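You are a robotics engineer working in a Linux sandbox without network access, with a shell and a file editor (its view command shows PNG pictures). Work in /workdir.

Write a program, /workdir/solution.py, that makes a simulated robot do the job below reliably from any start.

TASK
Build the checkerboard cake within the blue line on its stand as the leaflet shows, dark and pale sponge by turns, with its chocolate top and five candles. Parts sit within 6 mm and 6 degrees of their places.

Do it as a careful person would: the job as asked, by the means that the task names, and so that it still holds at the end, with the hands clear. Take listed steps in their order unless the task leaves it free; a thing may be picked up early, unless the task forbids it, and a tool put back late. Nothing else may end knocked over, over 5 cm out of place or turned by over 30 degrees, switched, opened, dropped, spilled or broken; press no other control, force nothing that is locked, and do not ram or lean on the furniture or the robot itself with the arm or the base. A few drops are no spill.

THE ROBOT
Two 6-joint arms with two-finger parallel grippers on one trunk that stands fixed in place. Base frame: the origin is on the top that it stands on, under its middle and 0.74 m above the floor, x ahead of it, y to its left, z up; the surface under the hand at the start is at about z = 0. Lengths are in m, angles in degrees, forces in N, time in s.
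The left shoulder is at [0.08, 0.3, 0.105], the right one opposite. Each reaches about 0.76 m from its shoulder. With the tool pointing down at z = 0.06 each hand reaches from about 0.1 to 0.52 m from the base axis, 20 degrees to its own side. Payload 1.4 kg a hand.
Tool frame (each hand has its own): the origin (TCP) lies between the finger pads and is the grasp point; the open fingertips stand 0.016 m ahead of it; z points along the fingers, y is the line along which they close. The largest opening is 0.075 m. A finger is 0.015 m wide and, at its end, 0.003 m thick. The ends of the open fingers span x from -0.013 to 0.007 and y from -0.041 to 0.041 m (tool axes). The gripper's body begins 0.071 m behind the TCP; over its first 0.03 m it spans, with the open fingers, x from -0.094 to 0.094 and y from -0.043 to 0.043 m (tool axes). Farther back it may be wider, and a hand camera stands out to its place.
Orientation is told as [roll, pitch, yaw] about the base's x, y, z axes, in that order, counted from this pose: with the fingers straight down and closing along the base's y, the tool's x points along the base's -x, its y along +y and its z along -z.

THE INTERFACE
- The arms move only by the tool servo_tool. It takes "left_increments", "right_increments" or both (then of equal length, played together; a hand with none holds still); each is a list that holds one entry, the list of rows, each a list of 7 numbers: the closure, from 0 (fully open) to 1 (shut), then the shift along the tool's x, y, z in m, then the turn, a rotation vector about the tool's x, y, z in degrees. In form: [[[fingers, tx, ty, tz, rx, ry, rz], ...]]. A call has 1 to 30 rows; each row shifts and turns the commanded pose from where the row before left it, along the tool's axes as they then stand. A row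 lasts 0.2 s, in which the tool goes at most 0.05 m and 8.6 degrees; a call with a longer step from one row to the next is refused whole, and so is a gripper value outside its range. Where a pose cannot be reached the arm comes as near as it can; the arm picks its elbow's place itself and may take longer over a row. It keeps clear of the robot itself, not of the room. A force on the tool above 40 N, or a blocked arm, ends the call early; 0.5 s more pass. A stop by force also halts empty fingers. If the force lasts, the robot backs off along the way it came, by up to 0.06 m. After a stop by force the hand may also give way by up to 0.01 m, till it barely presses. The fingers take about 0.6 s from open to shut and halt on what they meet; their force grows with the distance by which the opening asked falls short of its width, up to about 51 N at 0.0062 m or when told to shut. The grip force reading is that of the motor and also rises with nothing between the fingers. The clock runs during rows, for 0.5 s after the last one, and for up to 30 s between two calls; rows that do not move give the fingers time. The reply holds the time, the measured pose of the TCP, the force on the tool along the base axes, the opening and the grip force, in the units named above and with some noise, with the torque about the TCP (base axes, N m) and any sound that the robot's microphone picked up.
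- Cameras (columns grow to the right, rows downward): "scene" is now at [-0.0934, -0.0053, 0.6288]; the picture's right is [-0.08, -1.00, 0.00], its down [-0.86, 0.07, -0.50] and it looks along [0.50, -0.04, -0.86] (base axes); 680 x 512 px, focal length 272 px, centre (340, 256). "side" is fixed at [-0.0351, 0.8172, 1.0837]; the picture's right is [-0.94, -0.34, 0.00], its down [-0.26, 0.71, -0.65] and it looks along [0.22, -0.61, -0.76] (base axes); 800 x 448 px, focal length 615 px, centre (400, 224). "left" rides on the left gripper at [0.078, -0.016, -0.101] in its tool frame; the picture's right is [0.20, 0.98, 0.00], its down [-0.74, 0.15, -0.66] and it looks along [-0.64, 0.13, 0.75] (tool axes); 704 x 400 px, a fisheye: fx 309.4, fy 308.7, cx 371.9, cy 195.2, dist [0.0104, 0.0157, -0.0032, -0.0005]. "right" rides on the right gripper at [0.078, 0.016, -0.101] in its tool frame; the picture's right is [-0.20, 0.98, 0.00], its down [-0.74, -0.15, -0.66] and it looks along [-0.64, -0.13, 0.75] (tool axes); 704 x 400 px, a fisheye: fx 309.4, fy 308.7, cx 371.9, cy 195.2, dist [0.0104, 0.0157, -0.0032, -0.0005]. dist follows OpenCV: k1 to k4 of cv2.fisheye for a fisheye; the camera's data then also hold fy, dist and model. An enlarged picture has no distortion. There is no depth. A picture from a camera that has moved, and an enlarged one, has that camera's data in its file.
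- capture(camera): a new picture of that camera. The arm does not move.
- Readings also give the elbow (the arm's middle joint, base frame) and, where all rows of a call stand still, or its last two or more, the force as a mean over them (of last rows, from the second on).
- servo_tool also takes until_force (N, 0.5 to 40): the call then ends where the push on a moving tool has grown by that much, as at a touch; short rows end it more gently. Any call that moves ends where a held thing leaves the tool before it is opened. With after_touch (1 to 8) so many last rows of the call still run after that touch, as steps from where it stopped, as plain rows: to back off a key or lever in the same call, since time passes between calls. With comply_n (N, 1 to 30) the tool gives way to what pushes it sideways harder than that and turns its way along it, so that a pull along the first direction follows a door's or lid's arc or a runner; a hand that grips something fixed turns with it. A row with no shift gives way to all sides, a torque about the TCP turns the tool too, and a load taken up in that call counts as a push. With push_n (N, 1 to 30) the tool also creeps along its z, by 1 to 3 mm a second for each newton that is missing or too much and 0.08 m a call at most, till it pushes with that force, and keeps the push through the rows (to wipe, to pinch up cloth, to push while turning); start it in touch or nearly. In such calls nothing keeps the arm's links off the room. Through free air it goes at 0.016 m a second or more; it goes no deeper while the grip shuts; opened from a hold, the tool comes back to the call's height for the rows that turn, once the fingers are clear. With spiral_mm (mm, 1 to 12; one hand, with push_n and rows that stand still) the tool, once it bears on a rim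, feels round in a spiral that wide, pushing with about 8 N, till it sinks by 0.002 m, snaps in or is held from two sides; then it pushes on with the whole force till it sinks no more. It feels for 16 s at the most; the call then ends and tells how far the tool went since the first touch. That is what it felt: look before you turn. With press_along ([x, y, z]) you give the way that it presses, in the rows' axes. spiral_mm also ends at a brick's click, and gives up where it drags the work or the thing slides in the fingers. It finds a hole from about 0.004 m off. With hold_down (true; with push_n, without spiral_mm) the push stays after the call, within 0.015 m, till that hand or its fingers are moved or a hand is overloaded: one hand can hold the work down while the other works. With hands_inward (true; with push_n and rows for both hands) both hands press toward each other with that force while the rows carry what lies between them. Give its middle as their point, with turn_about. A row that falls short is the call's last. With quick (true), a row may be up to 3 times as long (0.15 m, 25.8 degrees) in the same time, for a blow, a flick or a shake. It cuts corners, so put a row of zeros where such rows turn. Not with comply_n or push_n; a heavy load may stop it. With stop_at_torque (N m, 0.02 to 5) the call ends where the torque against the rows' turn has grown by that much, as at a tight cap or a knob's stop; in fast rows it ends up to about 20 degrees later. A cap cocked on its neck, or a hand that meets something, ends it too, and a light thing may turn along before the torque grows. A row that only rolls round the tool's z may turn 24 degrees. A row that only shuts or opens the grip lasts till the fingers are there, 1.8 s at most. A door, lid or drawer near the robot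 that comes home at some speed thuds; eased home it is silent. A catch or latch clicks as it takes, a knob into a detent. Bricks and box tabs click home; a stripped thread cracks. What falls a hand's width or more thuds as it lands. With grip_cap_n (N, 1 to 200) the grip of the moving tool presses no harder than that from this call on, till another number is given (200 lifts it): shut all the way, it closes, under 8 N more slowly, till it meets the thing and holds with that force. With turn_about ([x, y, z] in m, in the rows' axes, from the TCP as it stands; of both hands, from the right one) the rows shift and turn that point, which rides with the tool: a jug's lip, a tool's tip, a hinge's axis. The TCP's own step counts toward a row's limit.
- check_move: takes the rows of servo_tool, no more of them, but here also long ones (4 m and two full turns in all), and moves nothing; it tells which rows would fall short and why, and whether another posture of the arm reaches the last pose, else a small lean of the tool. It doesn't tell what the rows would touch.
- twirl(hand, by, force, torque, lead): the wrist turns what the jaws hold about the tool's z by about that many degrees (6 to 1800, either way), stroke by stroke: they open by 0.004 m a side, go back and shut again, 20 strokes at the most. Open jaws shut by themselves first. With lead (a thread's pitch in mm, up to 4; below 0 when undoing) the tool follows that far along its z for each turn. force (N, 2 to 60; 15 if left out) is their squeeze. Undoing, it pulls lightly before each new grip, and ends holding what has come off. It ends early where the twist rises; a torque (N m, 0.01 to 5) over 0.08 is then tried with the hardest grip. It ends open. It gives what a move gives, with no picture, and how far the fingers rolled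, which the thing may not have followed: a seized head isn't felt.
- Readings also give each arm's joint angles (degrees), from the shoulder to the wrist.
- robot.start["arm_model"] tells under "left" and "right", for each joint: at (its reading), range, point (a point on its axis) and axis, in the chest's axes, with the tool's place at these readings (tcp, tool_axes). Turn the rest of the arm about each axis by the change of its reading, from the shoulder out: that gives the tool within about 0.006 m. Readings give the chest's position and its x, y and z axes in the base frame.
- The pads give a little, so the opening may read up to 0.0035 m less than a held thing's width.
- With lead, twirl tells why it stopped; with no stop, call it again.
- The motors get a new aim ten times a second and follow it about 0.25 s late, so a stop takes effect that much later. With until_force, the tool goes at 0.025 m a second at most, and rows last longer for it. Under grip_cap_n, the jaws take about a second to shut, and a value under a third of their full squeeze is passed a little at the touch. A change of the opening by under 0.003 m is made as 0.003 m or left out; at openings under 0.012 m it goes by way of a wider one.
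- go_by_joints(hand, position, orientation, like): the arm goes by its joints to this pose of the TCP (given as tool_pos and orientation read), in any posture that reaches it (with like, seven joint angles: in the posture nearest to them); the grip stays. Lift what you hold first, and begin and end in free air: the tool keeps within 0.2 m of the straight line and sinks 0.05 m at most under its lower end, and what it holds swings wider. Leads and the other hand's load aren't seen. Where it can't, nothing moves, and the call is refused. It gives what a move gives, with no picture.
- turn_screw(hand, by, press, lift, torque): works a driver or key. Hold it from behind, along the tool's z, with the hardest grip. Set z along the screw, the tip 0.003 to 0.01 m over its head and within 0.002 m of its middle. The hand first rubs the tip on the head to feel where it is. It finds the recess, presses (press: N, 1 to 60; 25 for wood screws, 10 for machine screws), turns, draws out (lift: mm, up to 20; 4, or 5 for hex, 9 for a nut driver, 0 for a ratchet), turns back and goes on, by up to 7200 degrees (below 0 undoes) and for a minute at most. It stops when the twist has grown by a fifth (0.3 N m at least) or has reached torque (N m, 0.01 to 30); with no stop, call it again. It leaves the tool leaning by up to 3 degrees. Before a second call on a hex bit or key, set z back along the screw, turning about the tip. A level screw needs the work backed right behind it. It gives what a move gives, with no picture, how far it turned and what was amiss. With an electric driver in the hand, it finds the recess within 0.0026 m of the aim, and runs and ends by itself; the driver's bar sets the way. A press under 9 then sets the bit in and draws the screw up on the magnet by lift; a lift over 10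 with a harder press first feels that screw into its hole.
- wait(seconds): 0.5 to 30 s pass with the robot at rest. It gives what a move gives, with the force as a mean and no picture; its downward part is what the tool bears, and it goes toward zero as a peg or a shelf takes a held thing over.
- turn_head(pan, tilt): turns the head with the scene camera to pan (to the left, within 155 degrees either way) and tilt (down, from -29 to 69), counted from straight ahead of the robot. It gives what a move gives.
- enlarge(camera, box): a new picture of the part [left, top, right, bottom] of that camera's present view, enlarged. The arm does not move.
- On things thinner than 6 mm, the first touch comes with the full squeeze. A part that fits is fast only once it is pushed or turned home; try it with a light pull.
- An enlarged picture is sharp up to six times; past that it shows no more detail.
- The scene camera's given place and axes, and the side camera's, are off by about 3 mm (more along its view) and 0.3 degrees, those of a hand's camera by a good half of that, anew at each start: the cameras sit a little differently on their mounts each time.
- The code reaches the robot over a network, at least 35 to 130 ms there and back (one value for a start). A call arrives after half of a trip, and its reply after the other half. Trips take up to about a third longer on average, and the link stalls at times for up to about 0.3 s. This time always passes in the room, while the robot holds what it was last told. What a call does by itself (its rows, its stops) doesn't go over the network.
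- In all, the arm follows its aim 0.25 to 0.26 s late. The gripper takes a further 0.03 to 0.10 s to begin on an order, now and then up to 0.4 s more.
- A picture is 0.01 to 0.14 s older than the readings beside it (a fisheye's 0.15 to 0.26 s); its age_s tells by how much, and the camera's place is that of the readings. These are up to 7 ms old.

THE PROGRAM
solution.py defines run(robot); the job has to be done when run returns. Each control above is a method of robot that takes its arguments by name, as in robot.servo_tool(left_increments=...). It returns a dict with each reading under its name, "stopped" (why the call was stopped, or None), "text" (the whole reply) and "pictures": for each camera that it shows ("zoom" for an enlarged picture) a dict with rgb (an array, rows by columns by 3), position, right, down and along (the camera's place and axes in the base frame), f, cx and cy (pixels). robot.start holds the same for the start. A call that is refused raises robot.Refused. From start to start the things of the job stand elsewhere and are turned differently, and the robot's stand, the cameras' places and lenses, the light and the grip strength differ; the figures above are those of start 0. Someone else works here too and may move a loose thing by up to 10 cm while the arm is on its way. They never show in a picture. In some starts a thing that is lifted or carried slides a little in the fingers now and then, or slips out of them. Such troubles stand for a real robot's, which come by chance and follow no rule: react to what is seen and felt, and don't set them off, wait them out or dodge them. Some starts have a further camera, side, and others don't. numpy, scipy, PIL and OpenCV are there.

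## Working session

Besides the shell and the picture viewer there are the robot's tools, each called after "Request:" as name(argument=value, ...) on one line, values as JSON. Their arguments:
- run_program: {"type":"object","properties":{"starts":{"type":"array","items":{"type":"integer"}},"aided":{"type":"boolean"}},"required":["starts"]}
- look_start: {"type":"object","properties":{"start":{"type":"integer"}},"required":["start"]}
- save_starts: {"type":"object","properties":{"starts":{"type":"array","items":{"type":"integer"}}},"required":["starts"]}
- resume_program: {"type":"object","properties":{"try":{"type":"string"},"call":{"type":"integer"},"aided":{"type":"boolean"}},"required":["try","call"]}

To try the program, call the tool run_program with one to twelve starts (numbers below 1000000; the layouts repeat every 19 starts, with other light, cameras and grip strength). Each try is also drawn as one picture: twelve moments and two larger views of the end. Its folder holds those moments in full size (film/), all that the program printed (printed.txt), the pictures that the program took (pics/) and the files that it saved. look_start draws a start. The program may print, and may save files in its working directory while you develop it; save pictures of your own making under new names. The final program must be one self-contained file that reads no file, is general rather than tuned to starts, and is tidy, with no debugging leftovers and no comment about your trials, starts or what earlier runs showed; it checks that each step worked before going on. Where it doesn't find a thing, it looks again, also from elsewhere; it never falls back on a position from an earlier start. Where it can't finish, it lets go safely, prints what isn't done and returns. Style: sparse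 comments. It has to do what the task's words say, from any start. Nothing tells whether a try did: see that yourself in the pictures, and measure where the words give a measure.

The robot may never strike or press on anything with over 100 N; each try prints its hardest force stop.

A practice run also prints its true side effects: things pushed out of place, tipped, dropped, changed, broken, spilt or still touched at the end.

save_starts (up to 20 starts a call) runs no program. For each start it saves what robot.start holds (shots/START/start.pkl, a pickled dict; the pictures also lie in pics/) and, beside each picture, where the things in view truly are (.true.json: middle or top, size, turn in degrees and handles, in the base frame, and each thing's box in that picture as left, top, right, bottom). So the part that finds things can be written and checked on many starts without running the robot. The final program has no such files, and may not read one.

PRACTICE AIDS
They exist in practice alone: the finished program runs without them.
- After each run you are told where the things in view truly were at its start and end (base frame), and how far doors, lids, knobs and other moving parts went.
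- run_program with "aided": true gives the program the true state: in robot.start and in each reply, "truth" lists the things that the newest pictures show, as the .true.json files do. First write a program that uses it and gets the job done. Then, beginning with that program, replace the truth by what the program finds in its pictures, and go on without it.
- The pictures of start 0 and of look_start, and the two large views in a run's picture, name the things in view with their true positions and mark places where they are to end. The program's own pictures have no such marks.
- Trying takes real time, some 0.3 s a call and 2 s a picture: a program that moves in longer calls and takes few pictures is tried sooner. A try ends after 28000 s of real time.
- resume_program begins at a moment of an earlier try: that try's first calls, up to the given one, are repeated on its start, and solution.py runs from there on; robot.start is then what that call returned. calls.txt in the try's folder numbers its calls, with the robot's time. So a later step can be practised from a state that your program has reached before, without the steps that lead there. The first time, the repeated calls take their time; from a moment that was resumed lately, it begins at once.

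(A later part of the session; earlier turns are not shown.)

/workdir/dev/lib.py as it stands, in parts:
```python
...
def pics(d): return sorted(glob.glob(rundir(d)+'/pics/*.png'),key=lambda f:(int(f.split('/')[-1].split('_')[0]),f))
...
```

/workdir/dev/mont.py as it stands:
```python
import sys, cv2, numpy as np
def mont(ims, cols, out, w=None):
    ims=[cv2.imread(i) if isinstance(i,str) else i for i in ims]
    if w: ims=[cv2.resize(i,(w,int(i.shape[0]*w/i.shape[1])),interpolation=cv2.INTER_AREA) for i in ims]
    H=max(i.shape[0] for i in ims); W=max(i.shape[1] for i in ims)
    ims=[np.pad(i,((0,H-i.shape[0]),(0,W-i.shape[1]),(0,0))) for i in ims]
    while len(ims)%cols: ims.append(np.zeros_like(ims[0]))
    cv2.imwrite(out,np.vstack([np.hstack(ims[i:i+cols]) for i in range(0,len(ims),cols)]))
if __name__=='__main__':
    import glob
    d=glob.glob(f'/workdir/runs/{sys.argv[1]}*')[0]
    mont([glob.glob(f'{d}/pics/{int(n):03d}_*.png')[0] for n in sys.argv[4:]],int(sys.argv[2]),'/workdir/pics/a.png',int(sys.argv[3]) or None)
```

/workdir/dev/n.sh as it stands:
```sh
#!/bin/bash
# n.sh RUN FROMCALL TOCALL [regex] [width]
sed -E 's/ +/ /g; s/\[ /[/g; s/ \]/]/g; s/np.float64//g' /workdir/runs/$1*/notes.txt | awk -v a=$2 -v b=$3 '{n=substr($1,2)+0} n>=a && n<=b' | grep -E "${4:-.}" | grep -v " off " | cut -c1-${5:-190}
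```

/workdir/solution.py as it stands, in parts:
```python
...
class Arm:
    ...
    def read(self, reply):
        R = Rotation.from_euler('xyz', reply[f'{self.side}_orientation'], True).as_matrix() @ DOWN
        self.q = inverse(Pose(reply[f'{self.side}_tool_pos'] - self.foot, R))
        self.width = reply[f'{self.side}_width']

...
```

View /workdir/runs/052_start166/film.png

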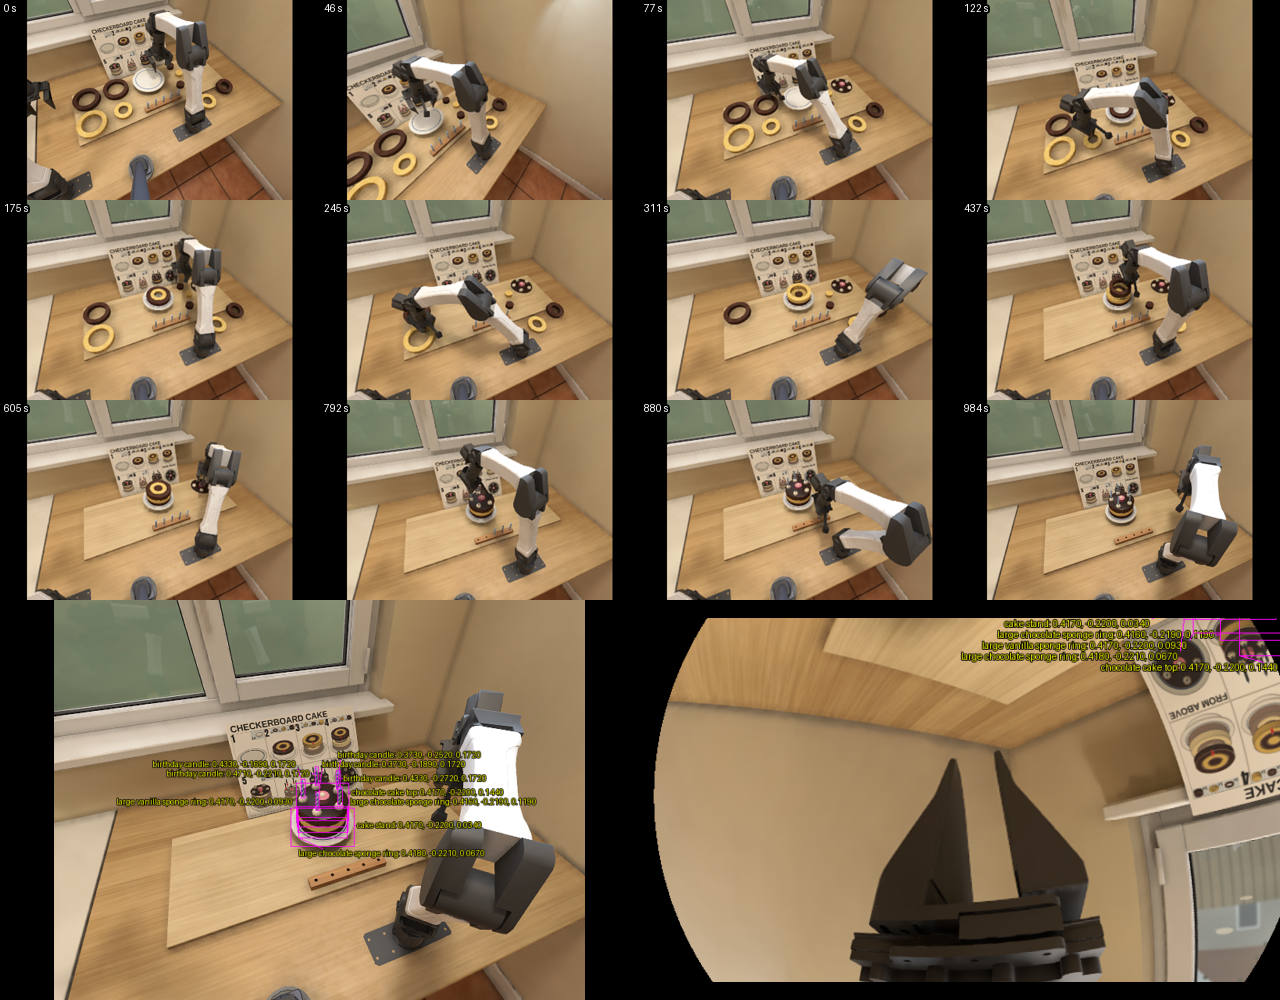

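```bash
cd /workdir; ls runs/052_start162; grep -n -i "left the tool" runs/052_start162/calls.txt | head; sed -n 1,6p runs/052_start162/calls.txt | cut -c1-200; ls runs/052_start166/pics/*.png | sort -t/ -k4 -n | sed -n 45,62p
```

```text
calls.txt
film
film.png
pics
printed.txt
solution.py
1 1.6 s wait
2 1.7 s capture
3 3.3 s wait
4 3.4 s capture
5 7.5 s servo_tool
6 11.6 s servo_tool
runs/052_start166/pics/132_right.png
runs/052_start166/pics/135_zoom.png
runs/052_start166/pics/141_right.png
runs/052_start166/pics/143_right.png
runs/052_start166/pics/148_right.png
runs/052_start166/pics/151_zoom.png
runs/052_start166/pics/152_right.png
runs/052_start166/pics/154_right.png
runs/052_start166/pics/157_right.png
runs/052_start166/pics/163_right.png
runs/052_start166/pics/166_right.png
runs/052_start166/pics/171_right.png
runs/052_start166/pics/173_zoom.png
runs/052_start166/pics/176_right.png
runs/052_start166/pics/181_right.png
runs/052_start166/pics/184_zoom.png
runs/052_start166/pics/185_right.png
runs/052_start166/pics/189_right.png
```

```bash
cd /workdir/dev; cat > /tmp/v1.py <<'E'
from lib import *
P=pics('052_start166'); print([p.split('/')[-1] for p in P[44:56]])
Q=pics('052_start162'); print([p.split('/')[-1] for p in Q])
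E
PYTHONPATH=/workdir/dev:$PYTHONPATH python3 /tmp/v1.py | cut -c1-2200; awk '{t=$2; if (NR>1 && $4=="turn_head") printf "%s@%s ", $1,$2}' ../runs/052_start162/calls.txt | cut -c1-600
```

```text
['132_right.png', '135_zoom.png', '141_right.png', '143_right.png', '148_right.png', '151_zoom.png', '152_right.png', '154_right.png', '157_right.png', '163_right.png', '166_right.png', '171_right.png']
['000_left.png', '000_right.png', '000_scene.png', '000_side.png', '002_right.png', '004_left.png', '010_zoom.png', '012_zoom.png', '014_zoom.png', '017_zoom.png', '019_zoom.png', '022_left.png', '024_left.png', '027_left.png', '029_left.png', '032_left.png', '034_left.png', '038_zoom.png', '039_left.png', '041_left.png', '044_left.png', '052_left.png', '055_left.png', '062_left.png', '064_zoom.png', '066_left.png', '069_left.png', '076_left.png', '078_zoom.png', '080_left.png', '086_left.png', '090_right.png', '092_right.png', '095_right.png', '097_right.png', '099_right.png', '102_right.png', '106_zoom.png', '107_right.png', '109_right.png', '111_right.png', '116_right.png', '120_right.png', '123_right.png', '128_right.png', '130_right.png', '133_right.png', '137_right.png', '141_zoom.png', '142_right.png', '144_right.png', '147_right.png', '153_right.png', '155_right.png', '159_right.png', '161_zoom.png', '167_right.png', '169_right.png', '174_right.png', '178_zoom.png', '179_left.png', '183_left.png', '186_left.png', '191_left.png', '199_zoom.png', '201_zoom.png', '203_zoom.png', '205_zoom.png', '208_zoom.png', '211_zoom.png', '212_left.png', '214_left.png', '217_left.png', '222_left.png', '225_left.png', '231_left.png', '233_zoom.png', '235_left.png', '237_left.png', '239_left.png', '242_zoom.png', '244_left.png', '246_left.png', '251_left.png', '255_zoom.png', '257_zoom.png',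 '259_zoom.png', '261_zoom.png', '263_zoom.png', '266_zoom.png', '267_right.png', '270_right.png', '274_right.png', '279_right.png', '281_right.png', '286_right.png', '288_zoom.png', '290_right.png', '295_right.png', '299_zoom.png', '300_right.png', '303_right.png', '307_right.png', '311_right.png', '314_right.png', '320_zoom.png', '321_right.png', '323_right.png', '325_right.png', '330_right.png', '333_right.png', '337_right.png', '339_right.png', '341_right.png', '346_right.png', '349_zoom.png', '350_right.png', '352_right.png', '354_right.png', '359_right.png', '361_right.png', '367_right.png', '369_zoom.png', '374_right.png', '377_right.png', '379_right.png', '385_right.png', '387_zoom.png', '392_right.png', '395_right.png', '401_right.png', '406_right.png', '408_right.png', '412_r
7@12.8 9@14.4 11@15.8 13@19.9 15@24.8 30@57.2 50@92.2 61@109.8 84@156.4 114@215.0 132@243.8 147@277.8 166@310.2 168@311.8 170@313.2 172@317.0 174@321.0 177@328.2 197@365.5 205@374.4 217@394.9 219@396.4 221@397.8 223@401.5 225@405.3 228@414.7 248@447.1 258@471.1 278@507.8 305@559.7 324@591.7 341@626.4 368@684.5 388@720.1 400@739.6 429@792.9 448@826.1 462@853.5 483@893.1 491@904.7 499@919.3 522@953.2 539@981.5 560@1010.3 579@1043.8 602@1077.3 615@1098.9 638@1131.8 651@1153.6 675@1189.7 694@1223.0 696@1224.9 
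```

```bash
cd /workdir/dev; cat > /tmp/v2.py <<'E'
from lib import *
a='/workdir/runs/052_start166/pics/'; b='/workdir/runs/052_start162/pics/'
mont([a+'132_right.png',a+'135_zoom.png',b+'183_left.png',b+'186_left.png',b+'191_left.png',b+'201_zoom.png'],3,'/workdir/pics/a.png',560)
E
PYTHONPATH=/workdir/dev:$PYTHONPATH python3 /tmp/v2.py; sed -n 150,170p ../runs/052_start162/calls.txt | tr '\n' ';'
```

```text
150 281.1 s servo_tool;151 283.9 s servo_tool;152 284.0 s capture;153 287.4 s servo_tool;154 290.2 s servo_tool;155 290.3 s capture;156 293.7 s servo_tool;157 295.1 s servo_tool;158 296.5 s servo_tool;159 298.3 s servo_tool;160 298.4 s capture;161 301.2 s servo_tool;162 302.8 s servo_tool;163 304.2 s servo_tool;164 306.0 s servo_tool;165 309.2 s servo_tool;166 310.2 s turn_head;167 310.4 s enlarge;168 311.8 s turn_head;169 311.9 s enlarge;170 313.2 s turn_head;
```

View /workdir/pics/a.png

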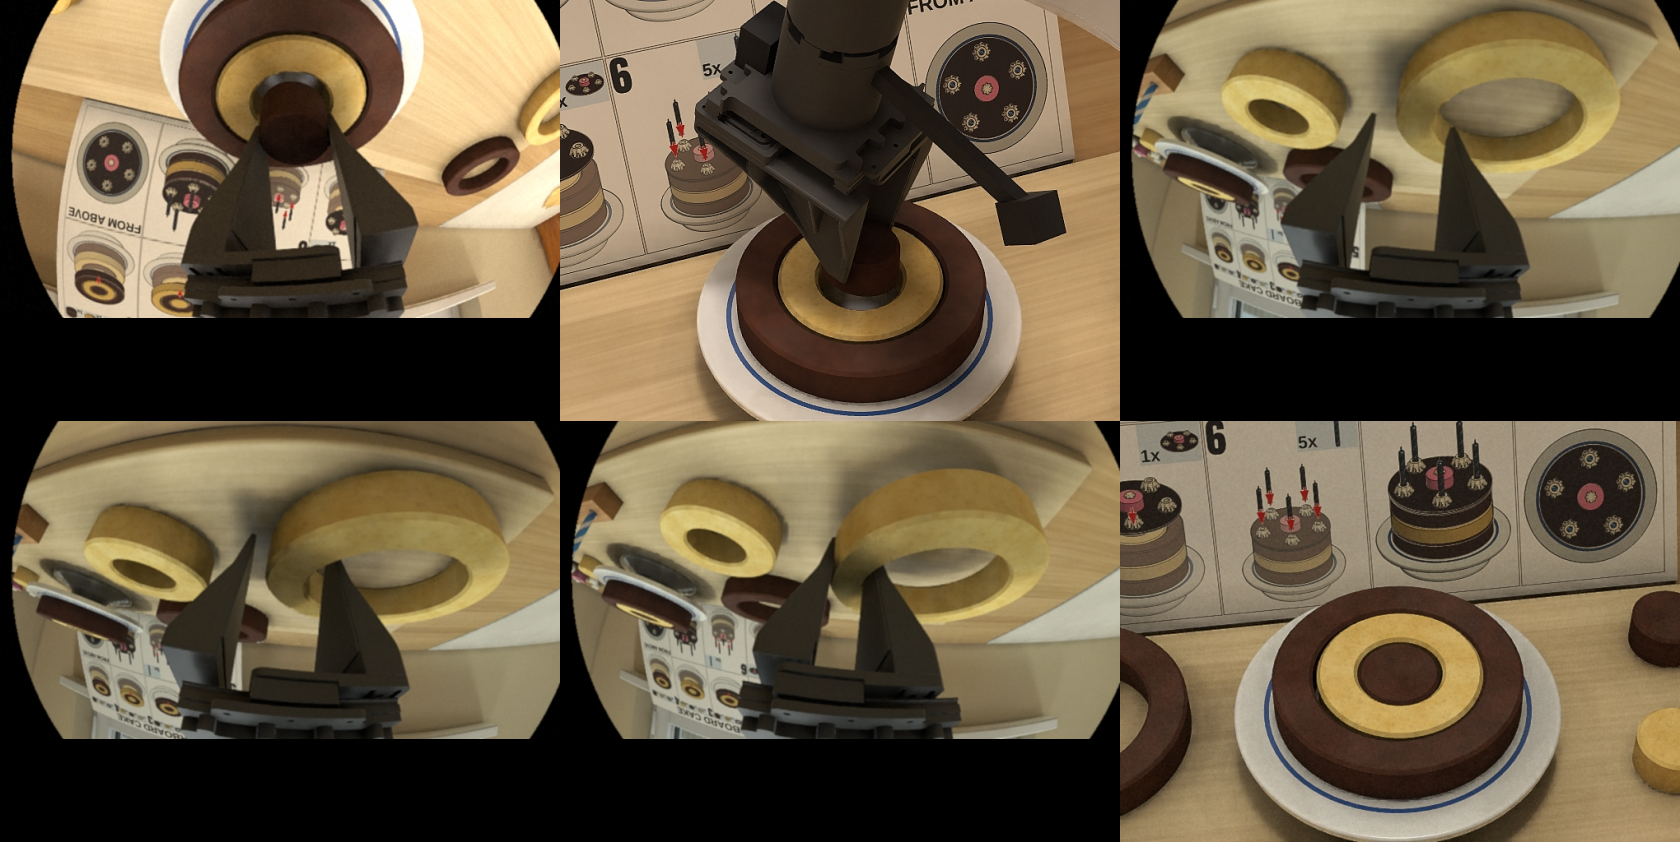

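```bash
cd /workdir/dev; cat > /tmp/v2.py <<'E'
from lib import *
a='/workdir/runs/052_start166/pics/'; b='/workdir/runs/052_start162/pics/'
mont([a+'148_right.png',b+'205_zoom.png',b+'208_zoom.png',b+'212_left.png',b+'222_left.png',b+'014_zoom.png'],3,'/workdir/pics/a.png',560)
E
PYTHONPATH=/workdir/dev:$PYTHONPATH python3 /tmp/v2.py; cd ..; for r in 137 144 145 136 61; do echo == $r; dev/n.sh 051_start$r 0 70 "held|gripped" 150 | head -5; done
```

```text
== 137
c46 p23 gripped 20.3 4.1
c48 p24 held 0.98 127.86 [-1.7 1.4 3.4] [1.1 -2.] [0.3 0.3 0.3] 20.3 0.87 | true [452. 291. 46.] t2 miss [0.3 11.1 1.3]
c50 p25 held 0.93 117.74 [-0.4 0.3 0.4] [-0.2 -0.7] [0.4 0.3 0.3] 20.3 0.87 | true [414. -65. 86.] t1 miss [7.7 4.8 2.]
c55 p26 held 0.93 115.15 [-1.1 0.6 0.9] [-0.5 1.6] [0.4 0.3 0.3] 20.3 0.87 | true [417. -71. 77.] t1 miss [9.8 5.1 2.]
c60 p28 held 0.92 114.61 [0.3 -0.1 -0.] [-0.2 0.1] [0.4 0.3 0.3] 20.3 0.86 | true [417. -70. 73.] t2 miss [9. 5.2 1.8]
== 144
c44 p22 gripped 20.2 4.4
c46 p23 held 0.99 114.0 [-0.2 0.3 0.5] [1.5 0.2] [0.3 0.2 0.2] 20.2 0.86 | true [423. 140. 49.] t1 miss [4.1 -4.7 2.]
c48 p24 held 0.96 111.19 [1.1 0.2 -0.1] [1.2 -0.7] [0.3 0.3 0.3] 20.2 0.87 | true [413. -62. 84.] t3 miss [0.8 -4.9 6.2]
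c52 p25 held 0.92 109.99 [1.4 0. 0.5] [1.1 0.5] [0.3 0.3 0.3] 20.2 0.88 | true [416. -71. 71.] t0 miss [1.4 -3.4 5.5]
c57 p27 held 0.95 114.15 [0.1 -0.2 0.2] [0.7 0.5] [0.3 0.3 0.3] 20.2 0.88 | true [417. -71. 74.] t0 miss [1.2 -2.6 5.5]
== 145
c44 p22 gripped 19.4 4.1
c46 p23 held 0.98 117.68 [-1.4 -1.1 0.7] [1.3 -0.1] [0.3 0.2 0.2] 19.4 0.85 | true [449. 125. 49.] t1 miss [-4.4 -3.2 1.6]
c48 p24 held 0.93 107.38 [0.1 0. 0.1] [0.8 -0.6] [0.3 0.3 0.3] 19.4 0.85 | true [416. -62. 84.] t1 miss [-7.8 -4.3 4.6]
c53 p25 held 0.93 108.0 [0.6 0.2 0.1] [0.9 0.1] [0.3 0.3 0.3] 19.4 0.86 | true [415. -70. 72.] t1 miss [-6.6 -3.2 4.1]
c57 p27 held 0.94 108.7 [0. -0. -0.1] [0.2 0.3] [0.3 0.3 0.3] 19.4 0.86 | true [418. -69. 74.] t1 miss [-7.2 -3.7 4.5]
== 136
c47 p23 gripped 19.2 6.2
c49 p24 held 0.98 124.67 [-4.2 0.7 1.8] [1. 0.1] [0.4 0.3 0.3] 19.2 0.82 | true [454. 302. 49.] t1 miss [3.1 4. 0.3]
c51 p25 held 0.91 109.99 [-0.7 0.8 1.] [1.1 0.1] [0.4 0.3 0.3] 19.2 0.83 | true [412. -56. 84.] t2 miss [4.6 -1.4 2.7]
c56 p26 held 0.85 104.61 [-0.7 0.1 0.5] [-0.6 1.4] [0.4 0.3 0.4] 19.2 0.83 | true [413. -61. 75.] t2 miss [5.9 -0.6 2.1]
c61 p28 held 0.87 107.4 [0.2 -0. 0.1] [0.4 0.3] [0.4 0.3 0.4] 19.2 0.83 | true [414. -59. 73.] t2 miss [5.6 -0.5 2.8]
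== 61
c46 p23 gripped 19.0 6.6
c48 p24 held 1.0 133.0 [-1.5 0.6 1.9] [0.7 -1.2] [0.3 0.2 0.2] 18.9 0.83 | true [451. 292. 48.] t1 miss [1. 1.2 -0.1]
c50 p25 held 0.95 120.26 [-0.4 0.4 0.3] [0.9 -0.6] [0.4 0.3 0.3] 18.9 0.83 | true [417. -66. 87.] t2 miss [2.2 -2.5 1.6]
c55 p26 held 0.88 111.4 [-1. 0.1 0.3] [-0.4 2.1] [0.4 0.3 0.3] 18.9 0.83 | true [416. -71. 73.] t1 miss [4.2 -1.1 1.8]
c59 p28 held 0.89 113.43 [0.2 0. -0.1] [-0.1 0.4] [0.4 0.3 0.3] 18.9 0.83 | true [417. -69. 76.] t1 miss [3.2 -2.2 1.5]
```

View /workdir/pics/a.png

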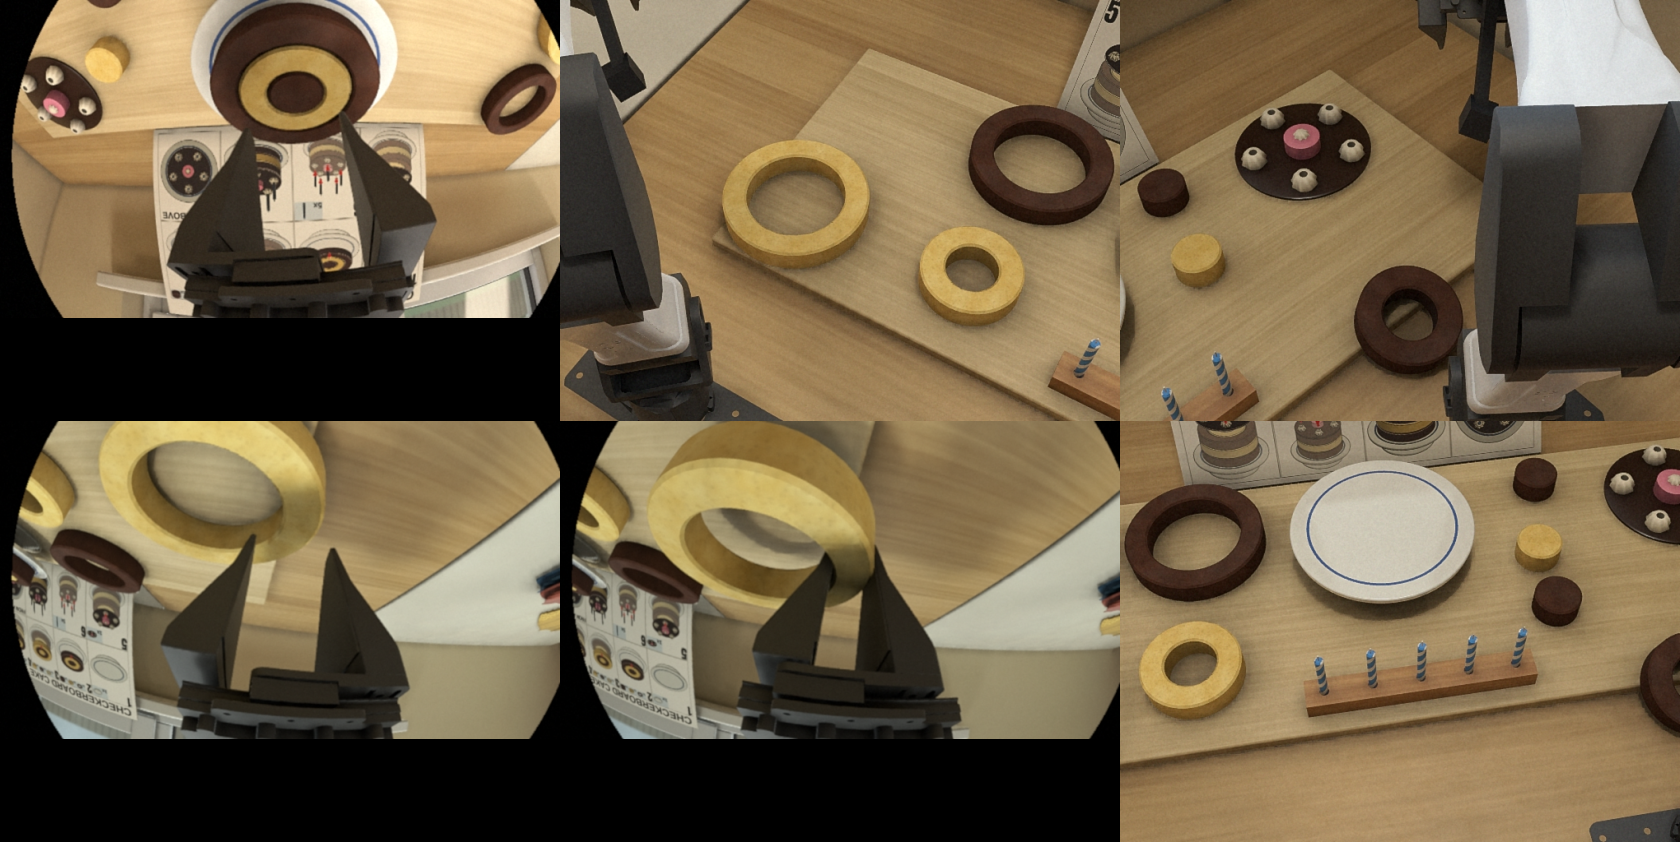

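```bash
cd /workdir && cmp solution.py bak/solution_052.py && echo same && wc -l solution.py && python3 -c "import ast;ast.parse(open('solution.py').read());print('ok')" && grep -n "open(\|truth\|imwrite\|pickle\|\.save(" solution.py | head; ls runs | tail -14; ls dev
```

```text
same
1566 solution.py
ok
051_start67
051_start68
052_start160
052_start161
052_start162
052_start163
052_start164
052_start165
052_start166
052_start167
052_start168
052_start169
052_start170
052_start171
__pycache__
an1.py
an2.py
an3.py
bias.py
brief.sh
col.py
col2.py
crop.py
devlog.py
disc.pkl
e1.py
e2.py
e3.py
e4.py
e5.py
e6.py
e7.py
ev.py
grip.py
hooks.py
jt.py
kin.py
lib.py
m.py
meas.py
meas2.py
meas3.py
meas4.py
mont.py
mot0.py
moved.py
n.sh
pale.pkl
part.sh
replay.py
rg.py
rounds.py
sub.py
t1.py
t10.py
t11.py
t12.py
t13.py
t14.py
t15.py
t16.py
t17.py
t18.py
t19.py
t2.py
t20.py
t21.py
t22.py
t23.py
t24.py
t25.py
t26.py
t27.py
t28.py
t29.py
t3.py
t30.py
t31.py
t4.py
t40.py
t41.py
t42.py
t43.py
t44.py
t45.py
t46.py
t47.py
t48.py
t49.py
t5.py
t50.py
t51.py
t6.py
t60.py
t61.py
t62.py
t63.py
t64.py
t65.py
t66.py
t67.py
t68.py
t69.py
t7.py
t70.py
t71.py
t8.py
t80.py
t81.py
t82.py
t83.py
t84.py
t9.py
t90.py
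t91.py
t92.py
t93.py
t95.py
t96.py
t97.py
trk.py
vis0.py
x_candle.py
x_carry.py
x_dent.py
x_full.py
x_grip.py
x_hide.py
x_layer.py
x_probe.py
x_probe2.py
x_reach.py
x_short.py
x_survey.py
x_top.py
```

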